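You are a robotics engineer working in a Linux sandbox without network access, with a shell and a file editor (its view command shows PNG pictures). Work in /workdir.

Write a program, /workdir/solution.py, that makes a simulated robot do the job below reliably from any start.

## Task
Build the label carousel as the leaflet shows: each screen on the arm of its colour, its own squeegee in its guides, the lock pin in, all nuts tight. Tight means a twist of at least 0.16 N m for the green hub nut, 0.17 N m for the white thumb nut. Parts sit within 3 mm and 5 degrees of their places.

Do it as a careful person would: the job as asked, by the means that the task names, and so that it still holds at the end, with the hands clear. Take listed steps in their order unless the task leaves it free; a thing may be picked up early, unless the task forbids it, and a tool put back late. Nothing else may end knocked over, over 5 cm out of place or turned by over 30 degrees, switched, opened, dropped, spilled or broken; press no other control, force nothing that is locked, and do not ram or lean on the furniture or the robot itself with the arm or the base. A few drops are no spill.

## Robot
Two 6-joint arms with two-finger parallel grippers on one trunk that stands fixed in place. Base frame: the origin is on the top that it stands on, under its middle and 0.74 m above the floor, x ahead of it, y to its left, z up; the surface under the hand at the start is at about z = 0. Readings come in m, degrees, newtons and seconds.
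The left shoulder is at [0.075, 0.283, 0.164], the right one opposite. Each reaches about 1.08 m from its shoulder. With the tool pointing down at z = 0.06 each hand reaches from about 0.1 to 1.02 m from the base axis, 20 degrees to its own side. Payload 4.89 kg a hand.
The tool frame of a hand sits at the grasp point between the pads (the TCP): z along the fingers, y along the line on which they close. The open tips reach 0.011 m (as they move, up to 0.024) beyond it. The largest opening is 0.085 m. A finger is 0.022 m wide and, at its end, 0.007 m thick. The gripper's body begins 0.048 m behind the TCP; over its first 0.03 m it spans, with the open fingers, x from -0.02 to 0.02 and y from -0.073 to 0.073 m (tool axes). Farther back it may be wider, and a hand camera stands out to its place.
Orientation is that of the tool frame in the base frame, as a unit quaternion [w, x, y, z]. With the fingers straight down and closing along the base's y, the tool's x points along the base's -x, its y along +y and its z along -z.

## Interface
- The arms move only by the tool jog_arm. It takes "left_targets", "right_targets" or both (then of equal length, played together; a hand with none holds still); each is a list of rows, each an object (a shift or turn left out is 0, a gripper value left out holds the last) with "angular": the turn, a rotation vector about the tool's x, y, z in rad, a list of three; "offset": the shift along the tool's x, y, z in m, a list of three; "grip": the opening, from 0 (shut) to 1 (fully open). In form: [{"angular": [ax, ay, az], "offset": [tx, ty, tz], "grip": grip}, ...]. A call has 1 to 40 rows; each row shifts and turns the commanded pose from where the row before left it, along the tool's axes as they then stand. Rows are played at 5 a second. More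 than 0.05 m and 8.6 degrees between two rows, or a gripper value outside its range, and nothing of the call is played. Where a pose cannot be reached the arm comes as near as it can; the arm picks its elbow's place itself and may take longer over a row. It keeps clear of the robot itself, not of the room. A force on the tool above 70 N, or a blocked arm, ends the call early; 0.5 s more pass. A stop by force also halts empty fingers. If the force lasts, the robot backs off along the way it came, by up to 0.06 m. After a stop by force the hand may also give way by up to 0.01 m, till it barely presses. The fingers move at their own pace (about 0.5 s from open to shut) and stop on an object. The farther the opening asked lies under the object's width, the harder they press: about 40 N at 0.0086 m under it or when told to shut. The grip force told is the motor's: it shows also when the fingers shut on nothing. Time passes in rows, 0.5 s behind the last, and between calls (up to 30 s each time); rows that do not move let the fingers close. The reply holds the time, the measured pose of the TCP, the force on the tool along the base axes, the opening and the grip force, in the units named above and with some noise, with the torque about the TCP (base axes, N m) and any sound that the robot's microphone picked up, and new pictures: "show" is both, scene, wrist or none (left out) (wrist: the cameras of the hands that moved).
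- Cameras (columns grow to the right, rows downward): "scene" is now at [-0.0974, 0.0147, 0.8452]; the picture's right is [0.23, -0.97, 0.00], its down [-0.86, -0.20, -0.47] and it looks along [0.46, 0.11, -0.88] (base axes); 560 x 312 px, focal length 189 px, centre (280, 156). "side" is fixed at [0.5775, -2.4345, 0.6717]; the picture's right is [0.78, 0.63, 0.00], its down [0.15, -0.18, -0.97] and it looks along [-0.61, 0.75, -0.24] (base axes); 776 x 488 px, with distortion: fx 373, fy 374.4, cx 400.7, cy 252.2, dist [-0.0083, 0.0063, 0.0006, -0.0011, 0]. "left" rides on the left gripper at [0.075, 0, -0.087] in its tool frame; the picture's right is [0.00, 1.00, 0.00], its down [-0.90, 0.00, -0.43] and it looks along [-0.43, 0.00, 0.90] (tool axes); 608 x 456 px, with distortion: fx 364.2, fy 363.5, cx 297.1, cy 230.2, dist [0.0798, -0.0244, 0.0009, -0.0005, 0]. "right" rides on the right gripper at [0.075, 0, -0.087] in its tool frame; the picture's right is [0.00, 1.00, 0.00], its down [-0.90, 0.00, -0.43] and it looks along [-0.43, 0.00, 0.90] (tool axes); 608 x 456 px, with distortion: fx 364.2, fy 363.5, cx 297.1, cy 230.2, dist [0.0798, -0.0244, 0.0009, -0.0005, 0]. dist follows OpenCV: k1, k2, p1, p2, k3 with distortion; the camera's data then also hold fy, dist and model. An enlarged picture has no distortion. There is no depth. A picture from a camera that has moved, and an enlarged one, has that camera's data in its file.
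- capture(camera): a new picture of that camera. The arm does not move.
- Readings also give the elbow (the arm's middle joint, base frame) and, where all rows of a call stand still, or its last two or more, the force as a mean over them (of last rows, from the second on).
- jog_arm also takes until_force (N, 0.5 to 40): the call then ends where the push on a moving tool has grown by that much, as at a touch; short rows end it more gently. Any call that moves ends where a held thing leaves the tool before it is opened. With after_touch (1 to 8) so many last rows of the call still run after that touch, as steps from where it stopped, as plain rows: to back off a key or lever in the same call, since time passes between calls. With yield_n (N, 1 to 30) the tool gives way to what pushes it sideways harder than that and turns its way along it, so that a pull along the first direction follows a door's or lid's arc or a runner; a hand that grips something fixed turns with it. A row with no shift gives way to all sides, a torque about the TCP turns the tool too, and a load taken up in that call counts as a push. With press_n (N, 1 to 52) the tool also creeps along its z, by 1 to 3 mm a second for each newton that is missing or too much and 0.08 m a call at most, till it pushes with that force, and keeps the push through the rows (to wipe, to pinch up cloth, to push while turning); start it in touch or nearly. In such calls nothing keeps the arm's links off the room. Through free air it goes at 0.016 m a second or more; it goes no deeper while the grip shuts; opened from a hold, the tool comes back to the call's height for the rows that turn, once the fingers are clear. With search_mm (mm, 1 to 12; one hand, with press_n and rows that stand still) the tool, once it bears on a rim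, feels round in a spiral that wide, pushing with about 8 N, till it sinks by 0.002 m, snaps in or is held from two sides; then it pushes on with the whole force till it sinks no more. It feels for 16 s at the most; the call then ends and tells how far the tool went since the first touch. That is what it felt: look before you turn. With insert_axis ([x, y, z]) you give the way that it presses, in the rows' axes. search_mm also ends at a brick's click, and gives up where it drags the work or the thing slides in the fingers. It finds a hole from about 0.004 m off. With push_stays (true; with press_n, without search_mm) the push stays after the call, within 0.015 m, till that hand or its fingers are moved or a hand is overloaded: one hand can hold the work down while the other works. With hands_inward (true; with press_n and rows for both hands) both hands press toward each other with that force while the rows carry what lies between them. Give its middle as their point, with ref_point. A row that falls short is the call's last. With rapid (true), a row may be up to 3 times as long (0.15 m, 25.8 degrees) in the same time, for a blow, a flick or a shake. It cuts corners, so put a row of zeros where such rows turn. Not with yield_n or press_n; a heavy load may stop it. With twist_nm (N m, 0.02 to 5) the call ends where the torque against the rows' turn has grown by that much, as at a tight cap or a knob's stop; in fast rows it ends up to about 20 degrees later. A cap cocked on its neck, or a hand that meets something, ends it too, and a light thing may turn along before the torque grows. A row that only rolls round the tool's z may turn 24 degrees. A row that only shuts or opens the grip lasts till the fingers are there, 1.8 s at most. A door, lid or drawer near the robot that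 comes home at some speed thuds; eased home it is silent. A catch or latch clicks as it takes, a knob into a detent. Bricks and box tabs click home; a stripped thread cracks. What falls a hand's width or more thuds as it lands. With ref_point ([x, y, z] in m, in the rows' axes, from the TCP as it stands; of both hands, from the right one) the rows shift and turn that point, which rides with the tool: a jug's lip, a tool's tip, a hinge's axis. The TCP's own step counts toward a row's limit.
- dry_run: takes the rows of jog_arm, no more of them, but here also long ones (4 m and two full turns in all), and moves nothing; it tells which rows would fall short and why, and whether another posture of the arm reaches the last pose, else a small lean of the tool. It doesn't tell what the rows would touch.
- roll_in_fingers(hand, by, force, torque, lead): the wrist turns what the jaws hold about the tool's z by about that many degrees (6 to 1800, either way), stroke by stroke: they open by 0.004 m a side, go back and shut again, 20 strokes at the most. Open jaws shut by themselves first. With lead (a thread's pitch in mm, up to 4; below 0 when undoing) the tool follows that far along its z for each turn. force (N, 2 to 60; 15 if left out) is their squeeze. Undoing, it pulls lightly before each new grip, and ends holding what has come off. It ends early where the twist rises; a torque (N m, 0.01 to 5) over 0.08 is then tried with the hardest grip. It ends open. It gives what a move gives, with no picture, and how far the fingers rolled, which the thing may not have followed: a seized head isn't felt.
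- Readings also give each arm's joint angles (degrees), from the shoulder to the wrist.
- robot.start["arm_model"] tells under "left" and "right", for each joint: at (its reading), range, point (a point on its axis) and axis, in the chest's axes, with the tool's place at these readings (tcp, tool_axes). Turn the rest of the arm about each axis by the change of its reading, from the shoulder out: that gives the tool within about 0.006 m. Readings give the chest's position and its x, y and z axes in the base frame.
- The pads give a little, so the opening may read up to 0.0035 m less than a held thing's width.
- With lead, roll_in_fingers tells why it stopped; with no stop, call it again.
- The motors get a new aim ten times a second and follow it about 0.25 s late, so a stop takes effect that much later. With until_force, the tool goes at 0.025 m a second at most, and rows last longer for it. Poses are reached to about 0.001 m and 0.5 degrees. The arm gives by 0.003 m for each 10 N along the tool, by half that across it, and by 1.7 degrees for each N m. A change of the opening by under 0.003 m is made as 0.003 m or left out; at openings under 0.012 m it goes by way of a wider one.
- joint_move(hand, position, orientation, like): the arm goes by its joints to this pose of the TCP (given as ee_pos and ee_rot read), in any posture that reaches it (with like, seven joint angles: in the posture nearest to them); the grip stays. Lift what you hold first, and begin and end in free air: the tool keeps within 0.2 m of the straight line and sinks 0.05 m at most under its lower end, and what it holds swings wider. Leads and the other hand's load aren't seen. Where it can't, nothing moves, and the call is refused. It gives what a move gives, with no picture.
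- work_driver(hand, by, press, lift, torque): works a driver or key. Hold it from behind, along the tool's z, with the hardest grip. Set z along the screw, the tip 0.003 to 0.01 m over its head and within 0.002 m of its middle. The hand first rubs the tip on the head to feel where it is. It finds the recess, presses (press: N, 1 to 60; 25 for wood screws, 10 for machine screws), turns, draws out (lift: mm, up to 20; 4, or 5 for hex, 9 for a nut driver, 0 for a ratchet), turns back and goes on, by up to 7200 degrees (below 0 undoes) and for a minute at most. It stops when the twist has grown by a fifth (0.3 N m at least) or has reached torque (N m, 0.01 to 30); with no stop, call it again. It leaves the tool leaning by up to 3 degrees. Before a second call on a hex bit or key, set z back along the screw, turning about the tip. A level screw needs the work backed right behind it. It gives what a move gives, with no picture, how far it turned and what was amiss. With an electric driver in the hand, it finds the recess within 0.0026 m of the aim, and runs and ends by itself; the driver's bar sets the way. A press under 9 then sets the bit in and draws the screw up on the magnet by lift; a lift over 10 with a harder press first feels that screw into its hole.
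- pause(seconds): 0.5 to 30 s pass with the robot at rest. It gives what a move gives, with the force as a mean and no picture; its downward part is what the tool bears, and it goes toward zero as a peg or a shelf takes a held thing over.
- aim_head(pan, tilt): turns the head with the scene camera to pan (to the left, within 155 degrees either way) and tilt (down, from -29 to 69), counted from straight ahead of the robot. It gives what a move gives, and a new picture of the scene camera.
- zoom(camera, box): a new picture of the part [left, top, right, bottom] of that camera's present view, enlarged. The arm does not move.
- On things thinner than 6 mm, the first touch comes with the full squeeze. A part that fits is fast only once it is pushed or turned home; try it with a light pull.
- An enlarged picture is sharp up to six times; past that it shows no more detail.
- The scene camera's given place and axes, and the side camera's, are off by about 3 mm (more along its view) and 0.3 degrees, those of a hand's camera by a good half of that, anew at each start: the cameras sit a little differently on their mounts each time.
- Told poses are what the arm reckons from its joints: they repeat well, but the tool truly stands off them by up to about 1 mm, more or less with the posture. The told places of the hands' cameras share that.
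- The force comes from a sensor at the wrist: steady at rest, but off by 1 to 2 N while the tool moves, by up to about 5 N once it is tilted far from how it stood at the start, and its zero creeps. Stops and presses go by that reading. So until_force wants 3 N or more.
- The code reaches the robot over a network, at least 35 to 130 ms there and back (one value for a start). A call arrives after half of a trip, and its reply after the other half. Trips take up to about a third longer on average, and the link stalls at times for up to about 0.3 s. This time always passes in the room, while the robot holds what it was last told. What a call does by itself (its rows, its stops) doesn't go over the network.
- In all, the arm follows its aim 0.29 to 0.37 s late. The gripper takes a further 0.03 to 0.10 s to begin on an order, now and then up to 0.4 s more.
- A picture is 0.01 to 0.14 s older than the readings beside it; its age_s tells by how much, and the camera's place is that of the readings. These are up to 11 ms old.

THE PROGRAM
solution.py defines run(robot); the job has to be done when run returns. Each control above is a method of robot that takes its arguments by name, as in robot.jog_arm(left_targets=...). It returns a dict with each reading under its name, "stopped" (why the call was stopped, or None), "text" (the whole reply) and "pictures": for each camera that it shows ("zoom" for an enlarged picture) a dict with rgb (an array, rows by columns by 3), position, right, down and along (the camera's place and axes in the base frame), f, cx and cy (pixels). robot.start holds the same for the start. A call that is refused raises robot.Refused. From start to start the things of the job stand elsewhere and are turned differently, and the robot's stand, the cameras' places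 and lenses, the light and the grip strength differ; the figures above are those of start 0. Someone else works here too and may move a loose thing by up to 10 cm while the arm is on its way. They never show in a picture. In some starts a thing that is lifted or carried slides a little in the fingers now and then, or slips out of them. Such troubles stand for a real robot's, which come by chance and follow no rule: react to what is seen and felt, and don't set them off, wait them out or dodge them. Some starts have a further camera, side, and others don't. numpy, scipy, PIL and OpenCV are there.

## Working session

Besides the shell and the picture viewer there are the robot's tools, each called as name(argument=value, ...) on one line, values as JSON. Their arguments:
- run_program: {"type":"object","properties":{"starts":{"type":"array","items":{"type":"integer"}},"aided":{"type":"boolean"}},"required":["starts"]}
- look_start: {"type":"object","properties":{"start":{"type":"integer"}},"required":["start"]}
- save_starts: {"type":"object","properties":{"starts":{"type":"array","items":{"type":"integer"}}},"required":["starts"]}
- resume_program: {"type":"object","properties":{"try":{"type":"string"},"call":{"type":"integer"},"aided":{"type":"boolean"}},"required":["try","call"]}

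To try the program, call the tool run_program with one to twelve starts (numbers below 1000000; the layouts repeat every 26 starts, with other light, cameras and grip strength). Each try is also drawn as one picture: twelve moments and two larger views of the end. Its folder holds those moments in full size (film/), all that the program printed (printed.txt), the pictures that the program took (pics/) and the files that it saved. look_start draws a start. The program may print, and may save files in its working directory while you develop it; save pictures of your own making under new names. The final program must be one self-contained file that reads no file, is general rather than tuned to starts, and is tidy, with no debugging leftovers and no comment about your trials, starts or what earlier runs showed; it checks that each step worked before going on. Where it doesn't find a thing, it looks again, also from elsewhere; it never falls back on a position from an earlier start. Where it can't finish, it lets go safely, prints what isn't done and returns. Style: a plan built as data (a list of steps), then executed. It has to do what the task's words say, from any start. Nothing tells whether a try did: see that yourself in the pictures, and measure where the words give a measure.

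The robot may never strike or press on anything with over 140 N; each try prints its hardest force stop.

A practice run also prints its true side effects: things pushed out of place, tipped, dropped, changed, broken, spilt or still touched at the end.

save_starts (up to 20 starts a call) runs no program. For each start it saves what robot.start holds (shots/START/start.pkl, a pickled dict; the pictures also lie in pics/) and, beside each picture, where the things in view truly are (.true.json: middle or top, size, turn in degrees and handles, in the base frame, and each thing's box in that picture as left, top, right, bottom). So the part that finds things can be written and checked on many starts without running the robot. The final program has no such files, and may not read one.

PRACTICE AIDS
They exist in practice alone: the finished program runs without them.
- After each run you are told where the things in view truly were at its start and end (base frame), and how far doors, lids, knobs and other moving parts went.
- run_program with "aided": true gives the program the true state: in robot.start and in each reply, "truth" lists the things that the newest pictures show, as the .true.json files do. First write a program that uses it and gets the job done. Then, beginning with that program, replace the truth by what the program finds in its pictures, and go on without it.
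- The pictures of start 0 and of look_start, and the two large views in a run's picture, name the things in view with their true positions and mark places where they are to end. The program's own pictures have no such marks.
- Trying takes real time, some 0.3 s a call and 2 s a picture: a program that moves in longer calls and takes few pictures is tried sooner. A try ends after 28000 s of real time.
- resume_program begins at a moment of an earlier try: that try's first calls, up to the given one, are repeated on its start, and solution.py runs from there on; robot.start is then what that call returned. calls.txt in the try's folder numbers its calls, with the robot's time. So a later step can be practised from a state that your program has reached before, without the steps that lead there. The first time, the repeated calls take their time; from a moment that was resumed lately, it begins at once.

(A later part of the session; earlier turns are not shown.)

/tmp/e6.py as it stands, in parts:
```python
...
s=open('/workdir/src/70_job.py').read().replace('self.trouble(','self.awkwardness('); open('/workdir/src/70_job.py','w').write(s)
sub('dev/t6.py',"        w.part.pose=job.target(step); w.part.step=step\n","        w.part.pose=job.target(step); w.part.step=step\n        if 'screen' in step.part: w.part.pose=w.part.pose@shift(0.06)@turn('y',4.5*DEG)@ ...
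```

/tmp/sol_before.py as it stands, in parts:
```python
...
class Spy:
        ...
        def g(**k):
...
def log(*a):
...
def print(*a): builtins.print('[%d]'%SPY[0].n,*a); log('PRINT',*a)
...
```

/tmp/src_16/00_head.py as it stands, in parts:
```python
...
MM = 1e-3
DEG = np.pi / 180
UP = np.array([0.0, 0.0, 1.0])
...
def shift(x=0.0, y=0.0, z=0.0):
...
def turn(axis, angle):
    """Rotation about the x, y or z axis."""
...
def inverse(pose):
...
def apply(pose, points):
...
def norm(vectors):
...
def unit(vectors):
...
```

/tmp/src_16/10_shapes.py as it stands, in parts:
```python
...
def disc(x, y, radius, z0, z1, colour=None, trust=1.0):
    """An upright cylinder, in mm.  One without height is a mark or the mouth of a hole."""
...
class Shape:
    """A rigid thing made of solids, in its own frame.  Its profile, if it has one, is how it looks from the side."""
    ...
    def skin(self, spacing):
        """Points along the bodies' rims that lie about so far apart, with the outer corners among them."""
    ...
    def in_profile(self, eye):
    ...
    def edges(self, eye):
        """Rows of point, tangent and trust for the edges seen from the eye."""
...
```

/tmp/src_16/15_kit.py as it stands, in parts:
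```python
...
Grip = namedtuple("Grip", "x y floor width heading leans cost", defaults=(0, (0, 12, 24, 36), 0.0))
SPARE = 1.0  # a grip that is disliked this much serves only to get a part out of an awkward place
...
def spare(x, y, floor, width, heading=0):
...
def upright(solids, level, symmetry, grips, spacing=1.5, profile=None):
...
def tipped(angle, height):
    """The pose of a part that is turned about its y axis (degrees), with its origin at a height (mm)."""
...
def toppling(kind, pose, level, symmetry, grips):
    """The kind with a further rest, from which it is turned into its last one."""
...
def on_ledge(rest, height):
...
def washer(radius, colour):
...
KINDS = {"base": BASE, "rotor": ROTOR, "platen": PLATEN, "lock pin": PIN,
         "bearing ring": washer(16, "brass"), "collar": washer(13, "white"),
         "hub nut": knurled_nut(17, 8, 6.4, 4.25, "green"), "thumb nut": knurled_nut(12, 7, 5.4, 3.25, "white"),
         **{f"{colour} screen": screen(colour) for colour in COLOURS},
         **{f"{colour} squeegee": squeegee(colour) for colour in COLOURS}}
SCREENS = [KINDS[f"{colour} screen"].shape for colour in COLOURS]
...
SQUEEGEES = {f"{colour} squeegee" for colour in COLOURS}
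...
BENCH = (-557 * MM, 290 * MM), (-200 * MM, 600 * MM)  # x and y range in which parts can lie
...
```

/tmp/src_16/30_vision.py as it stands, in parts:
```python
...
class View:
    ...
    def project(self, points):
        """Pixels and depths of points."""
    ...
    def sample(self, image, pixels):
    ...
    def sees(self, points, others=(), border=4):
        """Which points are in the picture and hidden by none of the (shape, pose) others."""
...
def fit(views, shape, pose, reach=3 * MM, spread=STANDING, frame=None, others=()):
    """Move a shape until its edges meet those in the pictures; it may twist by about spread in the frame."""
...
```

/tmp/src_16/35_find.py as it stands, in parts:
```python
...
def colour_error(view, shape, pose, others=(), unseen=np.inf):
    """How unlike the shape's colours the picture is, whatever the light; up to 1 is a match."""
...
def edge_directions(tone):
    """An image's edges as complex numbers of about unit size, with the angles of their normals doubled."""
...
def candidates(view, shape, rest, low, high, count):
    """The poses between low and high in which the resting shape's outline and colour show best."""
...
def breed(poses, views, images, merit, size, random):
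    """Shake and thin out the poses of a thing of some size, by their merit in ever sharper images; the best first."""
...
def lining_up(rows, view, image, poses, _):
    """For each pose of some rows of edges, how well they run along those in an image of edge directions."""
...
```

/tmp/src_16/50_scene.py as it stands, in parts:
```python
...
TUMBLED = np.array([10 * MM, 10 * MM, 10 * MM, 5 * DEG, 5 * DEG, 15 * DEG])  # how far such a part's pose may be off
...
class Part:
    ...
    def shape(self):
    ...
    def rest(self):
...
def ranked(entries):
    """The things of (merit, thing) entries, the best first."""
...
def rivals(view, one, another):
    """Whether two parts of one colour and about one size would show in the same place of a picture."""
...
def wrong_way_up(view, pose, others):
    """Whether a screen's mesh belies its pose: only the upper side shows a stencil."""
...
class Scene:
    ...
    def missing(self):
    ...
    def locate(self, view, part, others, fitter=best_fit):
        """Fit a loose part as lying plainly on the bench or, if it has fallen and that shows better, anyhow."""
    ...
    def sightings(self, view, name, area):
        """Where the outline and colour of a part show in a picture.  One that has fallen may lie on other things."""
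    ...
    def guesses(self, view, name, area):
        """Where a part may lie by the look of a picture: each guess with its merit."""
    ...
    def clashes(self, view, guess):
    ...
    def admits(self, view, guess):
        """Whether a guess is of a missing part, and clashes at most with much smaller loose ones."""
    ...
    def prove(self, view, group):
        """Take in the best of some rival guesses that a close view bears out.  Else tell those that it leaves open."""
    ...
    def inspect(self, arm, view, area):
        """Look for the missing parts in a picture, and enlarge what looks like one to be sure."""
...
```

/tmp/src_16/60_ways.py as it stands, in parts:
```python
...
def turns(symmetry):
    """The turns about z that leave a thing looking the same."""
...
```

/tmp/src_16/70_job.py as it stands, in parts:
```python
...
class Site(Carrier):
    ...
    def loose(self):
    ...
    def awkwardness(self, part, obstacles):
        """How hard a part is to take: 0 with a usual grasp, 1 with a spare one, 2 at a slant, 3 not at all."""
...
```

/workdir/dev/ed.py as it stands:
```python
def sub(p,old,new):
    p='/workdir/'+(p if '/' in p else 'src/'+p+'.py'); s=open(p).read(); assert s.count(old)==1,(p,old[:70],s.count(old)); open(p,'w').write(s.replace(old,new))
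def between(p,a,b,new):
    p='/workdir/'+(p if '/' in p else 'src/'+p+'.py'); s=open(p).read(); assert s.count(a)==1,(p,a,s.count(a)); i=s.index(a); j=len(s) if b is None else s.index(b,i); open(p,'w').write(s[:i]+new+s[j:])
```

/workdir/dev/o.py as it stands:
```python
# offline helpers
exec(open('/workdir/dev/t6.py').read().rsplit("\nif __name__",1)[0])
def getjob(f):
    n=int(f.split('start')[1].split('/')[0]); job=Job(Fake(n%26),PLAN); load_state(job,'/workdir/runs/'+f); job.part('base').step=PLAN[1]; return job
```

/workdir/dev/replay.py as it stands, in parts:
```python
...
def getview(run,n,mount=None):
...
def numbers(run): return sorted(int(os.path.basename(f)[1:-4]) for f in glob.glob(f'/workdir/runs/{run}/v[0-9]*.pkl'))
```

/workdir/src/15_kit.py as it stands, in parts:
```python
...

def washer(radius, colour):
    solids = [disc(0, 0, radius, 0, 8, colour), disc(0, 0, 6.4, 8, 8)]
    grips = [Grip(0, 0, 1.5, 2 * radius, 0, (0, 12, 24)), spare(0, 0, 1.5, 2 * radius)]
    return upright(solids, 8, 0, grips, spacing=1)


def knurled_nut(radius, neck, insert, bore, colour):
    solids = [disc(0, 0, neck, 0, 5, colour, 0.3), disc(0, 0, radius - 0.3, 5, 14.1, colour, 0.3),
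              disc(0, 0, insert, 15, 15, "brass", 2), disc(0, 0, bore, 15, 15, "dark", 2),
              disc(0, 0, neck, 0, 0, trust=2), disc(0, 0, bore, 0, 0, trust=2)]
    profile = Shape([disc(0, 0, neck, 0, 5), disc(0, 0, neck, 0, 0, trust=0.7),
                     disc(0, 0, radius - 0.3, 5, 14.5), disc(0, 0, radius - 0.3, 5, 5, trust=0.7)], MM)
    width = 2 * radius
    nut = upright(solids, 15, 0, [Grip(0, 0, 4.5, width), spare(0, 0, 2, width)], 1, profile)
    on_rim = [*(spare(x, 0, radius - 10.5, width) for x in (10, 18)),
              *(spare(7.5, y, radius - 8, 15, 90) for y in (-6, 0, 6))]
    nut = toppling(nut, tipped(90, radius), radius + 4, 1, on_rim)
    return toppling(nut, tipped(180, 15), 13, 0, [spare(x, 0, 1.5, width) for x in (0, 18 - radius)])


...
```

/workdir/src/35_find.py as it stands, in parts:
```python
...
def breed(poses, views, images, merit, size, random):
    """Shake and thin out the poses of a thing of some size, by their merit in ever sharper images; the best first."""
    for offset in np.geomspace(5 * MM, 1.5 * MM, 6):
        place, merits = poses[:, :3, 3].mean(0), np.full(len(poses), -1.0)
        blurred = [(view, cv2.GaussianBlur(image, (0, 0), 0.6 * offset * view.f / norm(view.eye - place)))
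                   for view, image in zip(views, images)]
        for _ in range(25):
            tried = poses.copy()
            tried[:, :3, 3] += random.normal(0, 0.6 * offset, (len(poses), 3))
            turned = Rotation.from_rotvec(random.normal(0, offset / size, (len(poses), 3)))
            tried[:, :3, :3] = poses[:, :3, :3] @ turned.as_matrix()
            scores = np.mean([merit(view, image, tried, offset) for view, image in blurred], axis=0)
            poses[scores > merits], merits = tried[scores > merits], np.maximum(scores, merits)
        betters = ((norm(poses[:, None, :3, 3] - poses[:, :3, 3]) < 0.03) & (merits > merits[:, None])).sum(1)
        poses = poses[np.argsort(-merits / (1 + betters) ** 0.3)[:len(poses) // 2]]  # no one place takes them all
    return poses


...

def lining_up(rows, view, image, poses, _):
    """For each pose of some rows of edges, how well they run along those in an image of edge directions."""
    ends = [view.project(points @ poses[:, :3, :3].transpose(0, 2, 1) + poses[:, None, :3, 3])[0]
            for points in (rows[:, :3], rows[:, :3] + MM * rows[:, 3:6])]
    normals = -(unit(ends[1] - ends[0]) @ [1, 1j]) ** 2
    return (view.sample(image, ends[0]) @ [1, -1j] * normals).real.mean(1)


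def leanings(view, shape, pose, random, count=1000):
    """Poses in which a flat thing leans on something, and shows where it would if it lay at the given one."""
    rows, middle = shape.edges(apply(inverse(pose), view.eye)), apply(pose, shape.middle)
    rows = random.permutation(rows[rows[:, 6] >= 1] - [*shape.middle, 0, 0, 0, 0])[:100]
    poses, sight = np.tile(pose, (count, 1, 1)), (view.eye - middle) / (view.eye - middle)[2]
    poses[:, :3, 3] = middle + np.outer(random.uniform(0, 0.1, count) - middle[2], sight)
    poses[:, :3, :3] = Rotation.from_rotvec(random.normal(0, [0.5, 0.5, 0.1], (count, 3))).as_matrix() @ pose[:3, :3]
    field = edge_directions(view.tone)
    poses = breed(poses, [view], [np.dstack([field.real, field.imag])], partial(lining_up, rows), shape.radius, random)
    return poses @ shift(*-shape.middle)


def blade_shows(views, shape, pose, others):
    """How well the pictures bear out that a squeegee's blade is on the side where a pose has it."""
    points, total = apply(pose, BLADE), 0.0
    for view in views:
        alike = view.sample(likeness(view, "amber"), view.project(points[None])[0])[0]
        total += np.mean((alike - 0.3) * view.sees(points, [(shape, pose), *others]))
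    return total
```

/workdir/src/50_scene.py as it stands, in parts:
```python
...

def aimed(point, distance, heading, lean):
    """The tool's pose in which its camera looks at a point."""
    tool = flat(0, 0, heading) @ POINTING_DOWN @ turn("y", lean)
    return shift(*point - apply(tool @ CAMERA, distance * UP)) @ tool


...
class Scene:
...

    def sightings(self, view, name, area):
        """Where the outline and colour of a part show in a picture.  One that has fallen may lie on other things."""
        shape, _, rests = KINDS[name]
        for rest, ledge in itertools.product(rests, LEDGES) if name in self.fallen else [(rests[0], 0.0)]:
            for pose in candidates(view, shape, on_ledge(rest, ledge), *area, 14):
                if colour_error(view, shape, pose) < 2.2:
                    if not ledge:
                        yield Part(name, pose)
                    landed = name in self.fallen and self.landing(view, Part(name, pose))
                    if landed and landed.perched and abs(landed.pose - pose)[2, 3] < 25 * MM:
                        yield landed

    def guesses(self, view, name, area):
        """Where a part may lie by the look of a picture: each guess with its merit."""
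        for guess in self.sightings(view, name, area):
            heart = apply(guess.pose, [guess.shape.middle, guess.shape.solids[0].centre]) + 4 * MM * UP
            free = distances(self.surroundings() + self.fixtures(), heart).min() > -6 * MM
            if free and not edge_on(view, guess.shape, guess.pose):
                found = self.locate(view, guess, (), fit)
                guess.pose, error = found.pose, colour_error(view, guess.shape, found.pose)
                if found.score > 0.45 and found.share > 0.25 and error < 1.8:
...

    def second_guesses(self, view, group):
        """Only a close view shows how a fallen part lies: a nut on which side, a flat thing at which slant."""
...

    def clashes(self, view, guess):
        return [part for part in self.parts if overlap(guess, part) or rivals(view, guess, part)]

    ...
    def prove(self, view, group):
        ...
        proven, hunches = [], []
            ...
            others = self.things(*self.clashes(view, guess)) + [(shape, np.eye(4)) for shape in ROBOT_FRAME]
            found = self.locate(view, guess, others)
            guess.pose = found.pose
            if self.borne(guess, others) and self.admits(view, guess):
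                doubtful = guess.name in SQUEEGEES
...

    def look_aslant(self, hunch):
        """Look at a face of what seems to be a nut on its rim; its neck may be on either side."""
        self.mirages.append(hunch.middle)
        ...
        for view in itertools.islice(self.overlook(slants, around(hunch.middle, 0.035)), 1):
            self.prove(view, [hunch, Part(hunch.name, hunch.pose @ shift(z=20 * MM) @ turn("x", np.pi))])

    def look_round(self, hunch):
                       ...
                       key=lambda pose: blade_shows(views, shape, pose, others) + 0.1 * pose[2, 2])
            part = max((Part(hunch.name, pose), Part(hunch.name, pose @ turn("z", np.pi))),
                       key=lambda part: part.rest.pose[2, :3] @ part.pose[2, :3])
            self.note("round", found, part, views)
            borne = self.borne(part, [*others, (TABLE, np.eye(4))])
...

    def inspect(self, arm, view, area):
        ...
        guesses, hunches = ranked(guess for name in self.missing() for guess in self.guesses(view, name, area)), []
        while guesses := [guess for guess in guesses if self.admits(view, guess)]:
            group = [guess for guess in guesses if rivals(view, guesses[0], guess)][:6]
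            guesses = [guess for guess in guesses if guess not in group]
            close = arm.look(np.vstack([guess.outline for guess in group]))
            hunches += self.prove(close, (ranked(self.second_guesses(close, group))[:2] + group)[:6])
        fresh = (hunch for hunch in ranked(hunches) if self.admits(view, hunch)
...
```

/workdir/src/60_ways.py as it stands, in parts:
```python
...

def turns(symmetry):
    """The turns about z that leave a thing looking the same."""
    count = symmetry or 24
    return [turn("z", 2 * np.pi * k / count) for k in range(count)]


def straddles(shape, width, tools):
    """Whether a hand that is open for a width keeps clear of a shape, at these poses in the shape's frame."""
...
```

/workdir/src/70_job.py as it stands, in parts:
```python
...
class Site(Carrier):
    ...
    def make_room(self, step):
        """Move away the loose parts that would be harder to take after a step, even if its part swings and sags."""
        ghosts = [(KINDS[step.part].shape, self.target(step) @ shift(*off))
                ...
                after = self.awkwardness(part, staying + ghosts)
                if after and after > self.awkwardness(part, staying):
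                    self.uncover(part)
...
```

```bash
cd /workdir && cat > /tmp/e10.py <<'EOF'
exec(open('/workdir/dev/ed.py').read())
between('15_kit','def washer(','def knurled_nut','''def washer(radius, colour):
    solids = [disc(0, 0, radius, 0, 8, colour), disc(0, 0, 6.4, 8, 8), disc(0, 0, 6.4, 0, 0)]
    profile = Shape([disc(0, 0, radius, 0, 8), disc(0, 0, radius, 0, 0, trust=0.7)], MM)
    width = 2 * radius
    lying = upright(solids, 8, 0, [Grip(0, 0, 1.5, width, 0, (0, 12, 24)), spare(0, 0, 1.5, width)], 1, profile)
    on_rim = [spare(4, 0, radius - 8, width), Grip(17.5, 0, radius - 11.5, width, 0, (36, 43), SPARE),
              *(spare(4, y, radius - 4, 8, 90) for y in (-6, 0, 6))]
    return toppling(lying, tipped(90, radius), radius + 4, 1, on_rim)


''')
between('35_find','def lining_up(','def blade_shows','''def lining_up(rows, view, image, poses, _):
    """For each pose of some rows of edges, how well they run along those in an image of edge directions."""
    ends = [view.project(points @ poses[:, :3, :3].transpose(0, 2, 1) + poses[:, None, :3, 3])[0]
            for points in (rows[:, :3], rows[:, :3] + MM * rows[:, 3:6])]
    normals = -(unit(ends[1] - ends[0]) @ [1, 1j]) ** 2
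    return (view.sample(image, ends[0]) @ [1, -1j] * normals).real.mean(1)


def turned_to_fit(view, shape, pose, rotations, trust, random):
    """Poses in which a shape's trusted edges show, bred from turns of a pose at any height on its line of sight."""
    rows, middle = shape.edges(apply(inverse(pose), view.eye)), apply(pose, shape.middle)
    rows = random.permutation(rows[rows[:, 6] >= trust] - [*shape.middle, 0, 0, 0, 0])[:100]
    poses, sight = np.tile(pose, (len(rotations), 1, 1)), (view.eye - middle) / (view.eye - middle)[2]
    poses[:, :3, 3] = middle + np.outer(random.uniform(0, 0.1, len(poses)) - middle[2], sight)
    poses[:, :3, :3] = Rotation.from_rotvec(rotations).as_matrix() @ pose[:3, :3]
    field = edge_directions(view.tone)
    poses = breed(poses, [view], [np.dstack([field.real, field.imag])], partial(lining_up, rows), shape.radius, random)
    return poses @ shift(*-shape.middle)


def leanings(view, shape, pose, random):
    """Poses in which a flat thing leans on something, and shows where it would if it lay at the given one."""
    return turned_to_fit(view, shape, pose, random.normal(0, [0.5, 0.5, 0.1], (1000, 3)), 1, random)[:6]


def rollings(view, shape, pose, random):
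    """The same for a round thing, whose axis may point anywhere."""
    middle = apply(pose, shape.middle)
    sight, facing = unit(view.eye - middle), shift(*middle)
    facing[:3, :3] = Rotation.align_vectors([sight], [UP])[0].as_matrix()
    for slant in range(25, 180, 26):
        seed = facing @ turn("y", slant * DEG) @ shift(*-shape.middle)
        yield from turned_to_fit(view, shape, seed, np.outer(random.uniform(-np.pi, np.pi, 192), sight), 0, random)


''')
EOF
cp -r src /tmp/src_16b; python /tmp/e10.py; cat > /tmp/p5.py <<'EOF'
exec(open("/workdir/dev/o.py").read())
rng=np.random.default_rng(0)
for R,name,n,at in [('053_start209','collar',151,(.1408,-.0025,0)),('053_start209','collar',162,(.1445,.0017,0)),('053_start209','collar',203,(.1459,.0074,0)),('053_start209','collar',558,(.148,.0024,0)),
   ('053_start225','bearing ring',101,(.3366,.5647,.028)),('053_start225','bearing ring',110,(.3296,.5822,0)),('053_start215','hub nut',293,(.3663,.3682,.085)),('053_start215','hub nut',298,(.386,.375,.07)),('053_start215','hub nut',308,(.386,.379,.072)),('053_start215','hub nut',272,(.38,.372,.072))]:
    v=getview(R,n); sh=KINDS[name].shape; t=time.time()
    fs=[fit([v],sh,p,spread=TUMBLED) for p in rollings(v,sh,shift(*at),rng)]
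    fs.sort(key=lambda f:-(f.score+0.001*f.count))
    print(R,n,'%.1fs'%(time.time()-t))
    for f in fs[:4]: print('    ',apply(f.pose,sh.middle)*1e3,f.pose[:3,2],'%.2f %.0f %.2f col %.2f'%(f.score,f.count,f.share,colour_error(v,sh,f.pose)),sh.in_profile(apply(inverse(f.pose),v.eye)))
EOF
python /tmp/p5.py
```

```text
053_start209 151 1.2s
     [138.5   -0.9   14.49] [0.94 0.33 0.  ] 0.96 108 0.79 col 0.16 True
     [138.39  -1.11  16.51] [-0.94 -0.33 -0.  ] 0.95 107 0.78 col 0.16 True
     [138.36  -1.18  17.03] [-0.94 -0.33 -0.  ] 0.95 109 0.79 col 0.16 True
     [138.31  -1.27  17.88] [0.94 0.33 0.  ] 0.95 107 0.78 col 0.12 True
053_start209 162 1.2s
     [149.17  18.7   -7.5 ] [ 0.97  0.05 -0.22] 0.67 88 0.55 col 0.09 True
     [153.19  19.65   9.51] [-0.97 -0.06  0.23] 0.64 91 0.55 col 0.11 True
     [149.93  23.8   -3.41] [ 0.98  0.04 -0.22] 0.64 79 0.53 col 0.10 True
     [153.47  11.12   9.54] [-0.98 -0.02  0.22] 0.62 93 0.53 col 0.14 True
053_start209 203 1.1s
     [141.2   -0.07  10.68] [-0.94 -0.34 -0.01] 0.94 127 0.87 col 0.10 False
     [141.72   1.     9.45] [-0.94 -0.34 -0.01] 0.93 127 0.87 col 0.15 False
     [141.88   1.36   9.01] [-0.94 -0.34 -0.  ] 0.93 126 0.87 col 0.16 False
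     [140.56  -1.44  12.26] [0.94 0.34 0.01] 0.95 106 0.76 col 0.10 True
053_start209 558 1.1s
     [166.79  15.2   28.28] [-0.86  0.06  0.51] 0.55 71 0.45 col 0.23 True
     [145.77  18.6   -8.18] [-0.85 -0.08  0.53] 0.51 76 0.44 col 0.04 True
     [198.72  35.66  65.74] [ 0.86 -0.03 -0.51] 0.52 63 0.43 col 1.01 True
     [151.5   17.    15.31] [ 0.84  0.06 -0.53] 0.52 67 0.44 col 0.38 True
053_start225 101 1.2s
     [322.16 582.51  12.3 ] [-0.9   0.45  0.  ] 0.94 129 0.94 col 0.36 False
     [322.46 582.04  12.97] [ 0.9  -0.44 -0.01] 0.92 154 0.92 col 0.64 False
     [322.09 582.53  12.29] [ 0.9  -0.44 -0.01] 0.91 153 0.91 col 0.54 False
     [321.86 582.88  11.82] [ 0.9  -0.44 -0.01] 0.91 152 0.91 col 0.53 False
053_start225 110 1.1s
     [329.4  578.08  -3.78] [ 0.99  0.04 -0.09] 0.62 92 0.51 col 1.85 True
     [337.7  580.86   0.18] [ 0.99  0.04 -0.09] 0.61 88 0.49 col 1.16 True
     [329.41 584.36  -0.39] [ 0.99  0.04 -0.09] 0.60 90 0.50 col 1.41 True
     [329.95 582.46   4.4 ] [ 0.99  0.04 -0.09] 0.60 89 0.49 col 1.99 True
053_start215 293 1.3s
     [429.05 359.53   2.88] [ 0.19 -0.97  0.17] 0.47 101 0.38 col 1.28 True
     [392.31 366.31  82.46] [ 0.16 -0.97  0.16] 0.45 92 0.37 col 1.49 True
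     [421.86 370.92  -2.76] [ 0.1   0.2  -0.97] 0.43 91 0.43 col 0.69 False
     [430.49 364.44  25.13] [ 0.09 -0.99  0.08] 0.40 96 0.33 col 1.29 True
053_start215 298 1.3s
     [417.28 377.95  33.57] [0.63 0.68 0.39] 0.57 137 0.47 col 1.69 True
     [376.14 373.67  85.22] [-0.66 -0.55 -0.51] 0.58 117 0.48 col 0.23 True
     [432.47 378.49   7.47] [0.74 0.5  0.46] 0.54 129 0.44 col 1.70 True
     [424.63 374.28  25.15] [0.73 0.53 0.44] 0.54 129 0.45 col 1.67 True
053_start215 308 1.2s
     [372.25 353.5  100.36] [-0.05  0.96  0.29] 0.66 155 0.55 col 0.57 True
     [380.4  373.75  81.09] [-0.61 -0.53 -0.59] 0.67 114 0.55 col 0.36 True
     [427.91 391.03  15.91] [ 0.62 -0.43 -0.66] 0.50 105 0.50 col 0.73 False
     [426.54 392.87  16.93] [ 0.56  0.24 -0.79] 0.49 99 0.49 col 0.51 False
053_start215 272 1.3s
     [380.49 373.86  80.34] [-0.63 -0.53 -0.57] 0.93 195 0.93 col 0.53 False
     [380.5  373.89  80.4 ] [-0.63 -0.53 -0.57] 0.93 195 0.93 col 0.42 False
     [380.49 373.86  80.31] [-0.63 -0.53 -0.57] 0.93 195 0.93 col 0.47 False
     [380.48 373.76  79.78] [-0.63 -0.53 -0.57] 0.93 195 0.93 col 0.44 False
```

```bash
cd /workdir && cat > /tmp/p6.py <<'EOF'
exec(open("/workdir/dev/o.py").read())
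import re
CASES=[]
for R,name,mid,lo,hi in [('053_start209','collar',(.139,-.001,.013),147,1500),('053_start225','bearing ring',(.323,.581,.016),89,1500),('053_start215','hub nut',(.3805,.3738,.0803),266,700)]:
    seen={}
    for l in open('runs/%s/log.txt'%R):
        m=re.match(r'\[(\d+) .*check %s \((\S+) (\S+) (\S+) yaw \S+ lean (\S+)\)'%name,l)
        if m and lo<=int(m[1])<=hi and int(m[1]) not in seen: seen[int(m[1])]=np.array([float(x) for x in m.groups()[1:4]])*MM
    k=0
    for n,at in seen.items():
        if norm(at[:2]-mid[:2])>0.06: continue
        v=getview(R,n); a=at+[0,0,.004]
        if norm(unit(a-v.eye)-unit(mid-v.eye))*norm(mid-v.eye)<0.018 and k<14: CASES.append((R,n,v,name,at,np.array(mid))); k+=1
print(len(CASES))
def trial(div,pop,jit,iters=25):
    def breed(poses, views, images, merit, size, random):
        poses[:,:3,3]+=random.normal(0,jit,(len(poses),3))
        for offset in np.geomspace(1,0.3, 6)*size/div:
            place, merits = poses[:, :3, 3].mean(0), np.full(len(poses), -1.0)
            blurred = [(view, cv2.GaussianBlur(image, (0, 0), 0.6 * offset * view.f / norm(view.eye - place))) for view, image in zip(views, images)]
            for _ in range(iters):
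                tried = poses.copy()
                tried[:, :3, 3] += random.normal(0, 0.6 * offset, (len(poses), 3))
                turned = Rotation.from_rotvec(random.normal(0, offset / size, (len(poses), 3)))
                tried[:, :3, :3] = poses[:, :3, :3] @ turned.as_matrix()
                scores = np.mean([merit(view, image, tried, offset) for view, image in blurred], axis=0)
                poses[scores > merits], merits = tried[scores > merits], np.maximum(scores, merits)
            betters = ((norm(poses[:, None, :3, 3] - poses[:, :3, 3]) < 0.03) & (merits > merits[:, None])).sum(1)
            poses = poses[np.argsort(-merits / (1 + betters) ** 0.3)[:len(poses) // 2]]
        return poses
    globals()['breed']=breed
    rng=np.random.default_rng(0); out=''; t=time.time()
    for R,n,v,name,at,mid in CASES:
        sh=KINDS[name].shape
        fs=[fit([v],sh,p,spread=TUMBLED) for p in rollings(v,sh,shift(*at),rng)]
        f=max(fs,key=lambda f:f.score+0.001*f.count); c=apply(f.pose,sh.middle)
        good=norm(unit(c-v.eye)-unit(mid-v.eye))*norm(mid-v.eye)<0.004 and f.score>0.68
        out+=('%d'%min(9,norm(c-mid)*1e3) if good else '.')
    print(div,pop,jit,out,len(out)-out.count('.'),'%.1fs'%((time.time()-t)/len(CASES)),flush=True)
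for a in eval(sys.argv[1]): trial(*a)
EOF
(OMP_NUM_THREADS=1 python /tmp/p6.py "[(4,192,0),(7,192,0.002)]" & OMP_NUM_THREADS=1 python /tmp/p6.py "[(10,192,0.002),(14,192,0.003)]"; wait)
```

```text
42
10 192 0.002 11201..100.41053313221222122...1122212240. 35 1.1s
42
4 192 0 1.20....1..1.03...3.2312...2...03121212.0. 22 1.2s
14 192 0.003 3.20...112.11.24433221222112...021.1.22.09 30 0.9s
7 192 0.002 022020.100.31013432122123112...04111313.0. 35 1.0s
```

```bash
cd /workdir && cat > /tmp/e11.py <<'EOF'
exec(open('/workdir/dev/ed.py').read())
sub('35_find','for offset in np.geomspace(5 * MM, 1.5 * MM, 6):','for offset in np.geomspace(1, 0.3, 6) * min(5 * MM, size / 7):')
sub('35_find','''    poses[:, :3, 3] = middle + np.outer(random.uniform(0, 0.1, len(poses)) - middle[2], sight)
''','''    poses[:, :3, 3] = random.normal(middle + np.outer(random.uniform(0, 0.1, len(poses)) - middle[2], sight), 2 * MM)
''')
sub('50_scene','''def aimed(point''','''def settled(name, pose):
    """A part at that one of its like poses which comes nearest to a way of lying."""
    return max((Part(name, pose @ spin) for spin in turns(KINDS[name].symmetry or 180)),
               key=lambda part: part.rest.pose[2, :3] @ part.pose[2, :3])


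def aimed(point''')
sub('60_ways','''def turns(symmetry):
    """The turns about z that leave a thing looking the same."""
    count = symmetry or 24
    return [turn("z", 2 * np.pi * k / count) for k in range(count)]


''','')
sub('50_scene','def settled(','''def turns(symmetry):
    """The turns about z that leave a thing looking the same."""
    count = symmetry or 24
    return [turn("z", 2 * np.pi * k / count) for k in range(count)]


def settled(''')
sub('50_scene','''            part = max((Part(hunch.name, pose), Part(hunch.name, pose @ turn("z", np.pi))),
                       key=lambda part: part.rest.pose[2, :3] @ part.pose[2, :3])
''','''            part = settled(hunch.name, pose)
''')
between('50_scene','    def second_guesses(','    def clashes(','''    def slanting(self, view, guess):
        """How a fallen part may lean where a guess shows: each way with its merit."""
        shape = guess.shape
        for pose in (leanings if KINDS[guess.name].symmetry else rollings)(view, shape, guess.pose, self.random):
            if shape in SCREENS and wrong_way_up(view, pose, ()):
                pose = pose @ shift(z=16 * MM) @ turn("x", np.pi)
            found = fit([view], shape, pose, spread=TUMBLED)
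            part = settled(guess.name, found.pose)
            height, sight = part.skin[:, 2].min(), view.eye - part.middle
            if abs(height) < 5 * MM:
                part.pose = shift(*-height * sight / sight[2]) @ part.pose
            if found.score > 0.6 and colour_error(view, shape, found.pose) < 1.7:
                yield found.score + 0.001 * found.count, part

    def second_guesses(self, view, group):
        """Only a close view shows how a fallen part lies: at which slant and, a round one, on which side."""
        fallen = [guess for guess in group if guess.name in self.fallen - SQUEEGEES]
        flats = [guess for guess in fallen if KINDS[guess.name].symmetry]
        rounds = [guess for guess in fallen if guess not in flats][:1]
        sides = (self.guesses(view, guess.name, guess.middle[:2] + [[-0.02], [0.02]]) for guess in rounds)
        slants = (self.slanting(view, guess) for guess in flats + rounds)
        return ranked(itertools.chain(*sides))[:2] + ranked(itertools.chain(*slants))[:2]

''')
sub('50_scene','(ranked(self.second_guesses(close, group))[:2] + group)[:6]','(self.second_guesses(close, group) + group)[:6]')
sub('50_scene','"""Look at a face of what seems to be a nut on its rim; its neck may be on either side."""','"""Look at a face of a round part that seems to stand on its rim; a nut\'s neck may be on either side."""')
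sub('70_job','''                if after and after > self.awkwardness(part, staying):''','''                if part.middle[2] > 50 * MM or (after and after > self.awkwardness(part, staying)):''')
sub('70_job','"""Move away the loose parts that would be harder to take after a step, even if its part swings and sags."""','"""Move away the loose parts that lie on the carousel, or would be harder to take after a step."""')
EOF
python /tmp/e11.py; python dev/lint.py; cat > /tmp/p7.py <<'EOF'
exec(open("/workdir/dev/o.py").read())
# replay the recorded close views after each overview
R,st,name,lo,hi=sys.argv[1],sys.argv[2],sys.argv[3],int(sys.argv[4]),int(sys.argv[5])
job=getjob(R+'/state_%s.pkl'%st); s=[p for p in job.loose() if p.name==name][0]; job.parts.remove(s); job.fallen.add(name)
ns=[n for n in numbers(R) if lo<=n<=hi]; vs=[getview(R,n) for n in ns]; f0=min(v.f for v in vs)
for i,v in enumerate(vs):
    if v.f>f0*1.05: continue
    closes=list(itertools.takewhile(lambda c:c.f>f0*1.05 and norm(c.eye-v.eye)<2*MM,vs[i+1:])); out=[]
    class A:
        def look(self,pts):
            p=pts.mean(0); ok=[c for c in closes if c.sees(p[None],border=40)[0]]
            c=min(ok,key=lambda c:norm(c.project(p)[0]-c.size/2)) if ok else v; out.append(c.n if ok else '?'); return c
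    job.mirages=[]; job.look_aslant=lambda h:out.append('H%s%s'%((h.middle*1e3).round(),h.pose[:3,2].round(1)))
    before=list(job.parts); t=time.time()
    job.inspect(A(),v,apply(job.room,[[*c,0] for c in zip(*BENCH)])[:,:2])
    new=[p for p in job.parts if p not in before]; job.parts=before
    print(v.n,out,['FOUND %s %s perched %s'%((p.middle*1e3).round(1),p.pose[:3,2].round(2),p.perched) for p in new],'%.0fs'%(time.time()-t),flush=True)
EOF
export OMP_NUM_THREADS=1; (python /tmp/p7.py 053_start209 5 collar 147 215 > /tmp/a.txt 2>&1 & python /tmp/p7.py 053_start225 2 "bearing ring" 96 160 > /tmp/b.txt 2>&1; wait); cat /tmp/a.txt /tmp/b.txt;  python /tmp/p7.py 053_start215 7 "hub nut" 273 340
```

```text
undefined set()
unknown attrs {('self', 'name')}
unused {'_', 'run'}
long []
150 [151, 155, 153, 154, '?', 155, 154, 156, '?', '?', 154, 154, 'H[139.  -1.  13.][ 0.9  0.3 -0. ]', 'H[139.  -1.  13.][ 0.9  0.3 -0. ]'] [] 54s
160 [162, 161, 163, 163, 169, 163, 164, 168, '?', 165, '?', 167, 168, '?', 166, '?', 168, 169, 'H[138.   0.  13.][ 0.9  0.3 -0. ]', 'H[138.   0.  13.][ 0.9  0.3 -0. ]'] [] 89s
172 [176, '?', 173, 174, 173, 174, '?', 174, 175, 176, 177, 'H[383. 319.  13.][ 1. -0. -0.]', 'H[331. 284.  77.][-0.  -1.   0.1]'] [] 62s
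181 ['?', '?', 182, 189, 183, '?', 185, 190, 187, 184, 186, 183, 185, 186, '?', 190, 'H[737.  47.  12.][1.  0.1 0.1]', 'H[736.  46.  14.][-1.  -0.1 -0.1]'] [] 83s
193 ['?', '?', 195, 197, 194, 196, 198, '?', 197, '?', 196, 196, 199, 199, 'H[137.  -2.  13.][-1.  -0.3  0. ]', 'H[137.  -2.  13.][ 1.   0.3 -0. ]'] [] 79s
202 [203] ['FOUND [140.2  -2.2  13. ] [0.94 0.33 0.  ] perched False'] 5s
212 ['?', 214, 213, '?', 215, 213, '?', '?', '?', '?', '?', '?', '?', '?', '?', 213, '?', '?', 215, 214, '?', 'H[139.   1.  13.][-0.9 -0.4  0.1]', 'H[139.   1.  12.][-0.9 -0.4  0.1]'] [] 104s
100 ['?', '?', 101] ['FOUND [324.2 579.8  15.9] [-0.9   0.44  0.  ] perched False'] 11s
109 ['?', 110, 111, '?', 112, '?', '?', '?', 113, '?', '?', 110, 'H[324. 580.  16.][-0.9  0.4 -0. ]', 'H[324. 580.  16.][-0.9  0.4  0. ]'] [] 56s
116 [117, 120, '?', '?', 119, 118, '?', 122, 120, '?', 118, 117, 120, '?', '?', 121, 'H[306.  33.  49.][ 0.  -1.  -0.1]', 'H[441. 222.  28.][0.  0.8 0.5]'] [] 83s
125 [126, 126, 128, 127, 129, 'H[478. 115.  64.][ 1.  -0.  -0.2]', 'H[478. 115.  65.][ 1.  -0.  -0.2]'] [] 34s
134 [135, 135, '?', 138, 136, 140, 137, 139, 141, '?', 141, 'H[323. 581.  14.][ 0.9 -0.4  0. ]', 'H[322. 581.  16.][-0.9  0.4 -0. ]'] [] 72s
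144 ['?', 149, '?', 145, 147, 145, 149, 150, 146, 148, 151, 150, 'H[323. 583.  14.][ 0.9 -0.4 -0. ]', 'H[323. 583.  14.][-0.9  0.4  0. ]'] [] 71s
155 [159, 159, 156, 157, 158, 160, 158, 160, 157, 158, '?', '?', 156, '?', '?', 'H[143. 101.  16.][-0.8 -0.6 -0. ]', 'H[196. 259.  33.][ 0.2 -1.  -0.1]'] [] 113s
277 [278, 279, 281, '?', 280, 282, 283, 284, 284, 286, 285] [] 94s
Still running in the background as job /tmp/bash_jobs.1000/92c6e2a4baec (pid 11421).
```

```bash
cd /workdir && kill -- -$(cat /tmp/bash_jobs.1000/92c6e2a4baec/pid); tail -3 /tmp/bash_jobs.1000/92c6e2a4baec/stdout; export OMP_NUM_THREADS=1; python -m cProfile -s cumtime /tmp/p7.py 053_start209 5 collar 147 157 2>&1 | head -40 | cut -c1-150
```

```text
144 ['?', 149, '?', 145, 147, 145, 149, 150, 146, 148, 151, 150, 'H[323. 583.  14.][ 0.9 -0.4 -0. ]', 'H[323. 583.  14.][-0.9  0.4  0. ]'] [] 71s
155 [159, 159, 156, 157, 158, 160, 158, 160, 157, 158, '?', '?', 156, '?', '?', 'H[143. 101.  16.][-0.8 -0.6 -0. ]', 'H[196. 259.  33.][ 0.2 -1.  -0.1]'] [] 113s
277 [278, 279, 281, '?', 280, 282, 283, 284, 284, 286, 285] [] 94s
150 [151, 155, 153, 154, '?', 155, 154, 156, '?', '?', 154, 154, 'H[139.  -1.  13.][ 0.9  0.3 -0. ]', 'H[139.  -1.  13.][ 0.9  0.3 -0. ]'] [] 66s
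         26516950 function calls (26374858 primitive calls) in 66.409 seconds

   Ordered by: cumulative time

   ncalls  tottime  percall  cumtime  percall filename:lineno(function)
    416/1    0.006    0.000   66.434   66.434 {built-in method builtins.exec}
        1    0.000    0.000   66.434   66.434 p7.py:1(<module>)
        1    0.000    0.000   66.014   66.014 50_scene.py:524(inspect)
     2681    0.404    0.000   50.059    0.019 30_vision.py:117(fit)
      379    0.005    0.000   47.071    0.124 50_scene.py:401(locate)
    24129    2.221    0.000   45.727    0.002 30_vision.py:49(match_edges)
       12    0.001    0.000   38.033    3.169 50_scene.py:471(prove)
      130    0.027    0.000   37.568    0.289 30_vision.py:131(best_fit)
205468/138290    0.094    0.000   27.766    0.000 {built-in method builtins.sorted}
       26    0.000    0.000   27.714    1.066 50_scene.py:73(ranked)
       12    0.000    0.000   23.597    1.966 50_scene.py:454(second_guesses)
    25405    3.298    0.000   18.135    0.001 30_vision.py:32(sees)
      171    0.007    0.000   15.121    0.088 50_scene.py:429(guesses)
    30983    0.207    0.000   13.891    0.000 {built-in method builtins.sum}
    92924    4.119    0.000   13.640    0.000 30_vision.py:67(<genexpr>)
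    97336    6.240    0.000   13.161    0.000 10_shapes.py:101(hides)
      168    0.004    0.000   12.593    0.075 50_scene.py:440(slanting)
   141191    6.081    0.000   11.204    0.000 30_vision.py:21(project)
      228    0.005    0.000    8.684    0.038 35_find.py:176(rollings)
       72    0.012    0.000    8.676    0.121 35_find.py:159(turned_to_fit)
  1339085    8.360    0.000    8.360    0.000 {method 'reduce' of 'numpy.ufunc' objects}
       72    0.404    0.006    7.433    0.103 35_find.py:121(breed)
   890624    6.270    0.000    6.365    0.000 00_head.py:69(apply)
    10800    1.763    0.000    6.064    0.001 35_find.py:151(lining_up)
44178/24279    0.667    0.000    5.958    0.000 10_shapes.py:120(edges)
      413    0.008    0.000    5.341    0.013 50_scene.py:417(sightings)
     2681    0.020    0.000    4.937    0.002 30_vision.py:109(agreement)
     5362    0.008    0.000    4.861    0.001 30_vision.py:110(<genexpr>)
       30    0.000    0.000    4.118    0.137 50_scene.py:526(<genexpr>)
       78    0.277    0.004    3.529    0.045 35_find.py:60(candidates)
    68034    0.869    0.000    2.833    0.000 numeric.py:1556(cross)
   347234    0.144    0.000    2.752    0.000 {method 'sum' of 'numpy.ndarray' objects}
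    81746    0.094    0.000    2.750    0.000 30_vision.py:27(sample)
   347234    0.086    0.000    2.608    0.000 _methods.py:49(_sum)
```

```bash
cd /workdir && cat > /tmp/e12.py <<'EOF'
exec(open('/workdir/dev/ed.py').read())
sub('50_scene','''            found = self.locate(view, guess, others)
            guess.pose = found.pose
''','''            found = self.locate(view, guess, others, fit if guess.perched else best_fit)
            guess.pose = found.pose
''')
sub('50_scene','''            self.prove(view, [hunch, Part(hunch.name, hunch.pose @ shift(z=20 * MM) @ turn("x", np.pi))])
''','''            reverse = Part(hunch.name, hunch.pose @ shift(z=20 * MM) @ turn("x", np.pi))
            self.prove(view, [hunch, reverse] + self.second_guesses(view, [hunch]))
''')
sub('50_scene','''        while guesses := [guess for guess in guesses if self.admits(view, guess)]:
            group =''','''        for _ in range(self.missing().total() + 7):
            guesses = [guess for guess in guesses if self.admits(view, guess)]
            if not guesses or any(merit > 0.7 for merit, _ in hunches):
                break
            group =''')
sub('50_scene','''            for pose in candidates(view, shape, on_ledge(rest, ledge), *area, 14):''','''            for pose in candidates(view, shape, on_ledge(rest, ledge), *area, count):''')
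sub('50_scene','def sightings(self, view, name, area):','def sightings(self, view, name, area, count):')
sub('50_scene','def guesses(self, view, name, area):','def guesses(self, view, name, area, count=14):')
sub('50_scene','self.sightings(view, name, area):','self.sightings(view, name, area, count):')
sub('50_scene','guess.middle[:2] + [[-0.02], [0.02]]) for guess in rounds','guess.middle[:2] + [[-0.02], [0.02]], 6) for guess in rounds')
EOF
python /tmp/e12.py; python dev/lint.py; sed -i "s/job.look_aslant=lambda h:out.append(\(.*\))$/job.look_aslant=lambda h:(job.mirages.append(h.middle),out.append(\1))/" /tmp/p7.py
export OMP_NUM_THREADS=1; (timeout 280 python /tmp/p7.py 053_start209 5 collar 147 215 > /tmp/a.txt 2>&1 & timeout 280 python /tmp/p7.py 053_start225 2 "bearing ring" 96 160 > /tmp/b.txt 2>&1; wait); cat /tmp/a.txt /tmp/b.txt; timeout 250 python /tmp/p7.py 053_start215 7 "hub nut" 273 340
```

```text
undefined set()
unknown attrs {('self', 'name')}
unused {'_', 'run'}
long []
150 [151, 'H[139.  -1.  13.][ 0.9  0.3 -0. ]'] [] 6s
160 [162, 'H[138.   0.  13.][ 0.9  0.3 -0. ]'] [] 6s
172 [176, '?', 173, 174, 173, 174, '?', 174, 'H[331. 284.  77.][-0.  -1.   0.1]', 'H[277. 206.  96.][ 0.   0.9 -0.4]'] [] 23s
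181 ['?', '?', 182, 189, 183, '?', 185, 190, 'H[737.  47.  12.][1.  0.1 0.1]', 'H[711.  33.  61.][-0.9  0.  -0.4]'] [] 24s
193 ['?', '?', 'H[137.  -2.  13.][-1.  -0.3  0. ]', 'H[218.  82.  29.][-0.  -1.   0.3]'] [] 7s
202 [203] ['FOUND [140.2  -2.2  13. ] [0.94 0.33 0.  ] perched False'] 5s
212 ['?', 'H[139.   1.  13.][-0.9 -0.4  0.1]'] [] 7s
100 ['?', '?', 101] ['FOUND [324.1 579.9  15.8] [-0.9   0.44  0.  ] perched False'] 10s
109 ['?'] ['FOUND [442.1 172.8  35.4] [-0.16  0.99 -0.05] perched True'] 5s
116 [117, 120, '?', '?', 119, 118, '?', 122, 'H[307.  42.  45.][-0.   1.   0.2]', 'H[362. 135.  38.][ 0.8 -0.   0.6]'] [] 27s
125 [126, 126, 128, 127, 129, 'H[479. 116.  69.][ 1.  -0.  -0.2]', 'H[436. -34.  46.][-1.  -0.1 -0. ]'] [] 12s
134 [135, 'H[322. 581.  16.][-0.9  0.4 -0. ]'] [] 10s
144 ['?', 149, '?', 145, 'H[324. 582.  16.][ 0.9 -0.4 -0. ]', 'H[517. 541.  36.][-1.  0.  0.]'] [] 16s
155 [159, 159, 156, 157, 158, 160, 158, 160, 'H[221. 225.  16.][-0.2  1.   0. ]', 'H[194. 259.  36.][ 0.2 -1.  -0.1]'] [] 28s
277 [278, 279, 281, '?', 280, 282, 283, 284] [] 31s
290 [301, 291, 293, 292, 294, 291, 291, 295] [] 36s
311 ['?', 312, 313, 314, 315, 323, 317, 316] [] 35s
329 [332, 330, 331, 335, 333, 339, 336, 338] [] 32s
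```

```bash
cd /workdir && cat > /tmp/p8.py <<'EOF'
exec(open("/workdir/dev/o.py").read())
R,st,name,lo,hi='053_start215','7','hub nut',273,420; mid=np.array((.3805,.3738,.0803))
job=getjob(R+'/state_%s.pkl'%st); s=[p for p in job.loose() if p.name==name][0]; job.parts.remove(s); job.fallen.add(name)
ns=[n for n in numbers(R) if lo<=n<=hi]; vs=[getview(R,n) for n in ns]; f0=min(v.f for v in vs)
for v in vs:
    if v.f>f0*1.05 or not v.sees(mid[None])[0]: continue
    gs=sorted(job.guesses(v,name,apply(job.room,[[*c,0] for c in zip(*BENCH)])[:,:2]),key=lambda e:-e[0])
    print(v.n,v.project(mid)[0].round(),' '.join('%s%.2f/%.1f'%('*' if rivals(v,g,Part(name,shift(*mid-[0,0,.007]))) else '',m,colour_error(v,g.shape,g.pose)) for m,g in gs[:22]))
EOF
timeout 500 python /tmp/p8.py
```

```text
290 [531. 227.] *0.49/0.2 0.42/1.3 0.41/1.8 0.41/1.7 *0.39/0.7 0.36/1.7 0.34/1.6 *0.33/0.7 0.30/1.7 0.29/1.5 *0.28/1.1 *0.28/1.1 0.26/1.7 0.25/1.4 0.23/1.2 0.23/1.6 0.21/1.6 0.21/1.1 0.21/1.4 0.21/1.7 0.20/1.5 0.20/1.6
343 [264. 265.] *0.49/0.7 *0.49/0.1 *0.48/0.4 *0.47/0.1 *0.47/0.3 *0.43/0.4 0.42/1.6 *0.41/0.8 *0.39/0.4 *0.36/0.8 *0.36/0.7 *0.36/0.1 0.35/1.6 0.35/1.7 0.30/1.7 0.28/1.4 0.28/1.7 0.28/1.7 *0.27/1.0 0.26/1.2 0.26/1.7 0.26/1.6
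374 [433. 419.] *0.51/0.9 *0.51/0.8 *0.49/0.5 *0.45/0.8 *0.43/0.6 0.37/1.6 *0.36/0.7 *0.35/0.7 *0.31/1.3 *0.29/0.8 *0.24/1.3 0.20/1.8 *0.17/1.2 *0.17/1.6 0.15/1.7 0.14/1.7 0.13/1.7 0.12/1.7 0.12/1.7 *0.07/1.5 0.02/1.7
405 [247. 229.] *0.51/0.2 *0.48/0.3 *0.46/0.3 *0.46/0.4 *0.44/0.9 *0.43/0.2 *0.41/0.3 *0.40/0.4 *0.40/0.3 *0.38/0.7 *0.35/1.1 *0.32/0.3 *0.28/1.3 *0.26/0.5 0.20/1.6 0.09/1.6 0.02/1.7 0.02/1.7 0.01/1.7 -0.00/1.8
413 [131.  46.] *0.45/0.5 *0.44/0.6 *0.39/0.4 *0.35/0.5 0.29/1.6 *0.27/0.5 *0.25/1.2 *0.25/1.8 *0.22/0.8 0.18/1.6 *0.16/1.2 0.15/1.6 0.05/1.5 0.04/1.5 0.03/1.6
```

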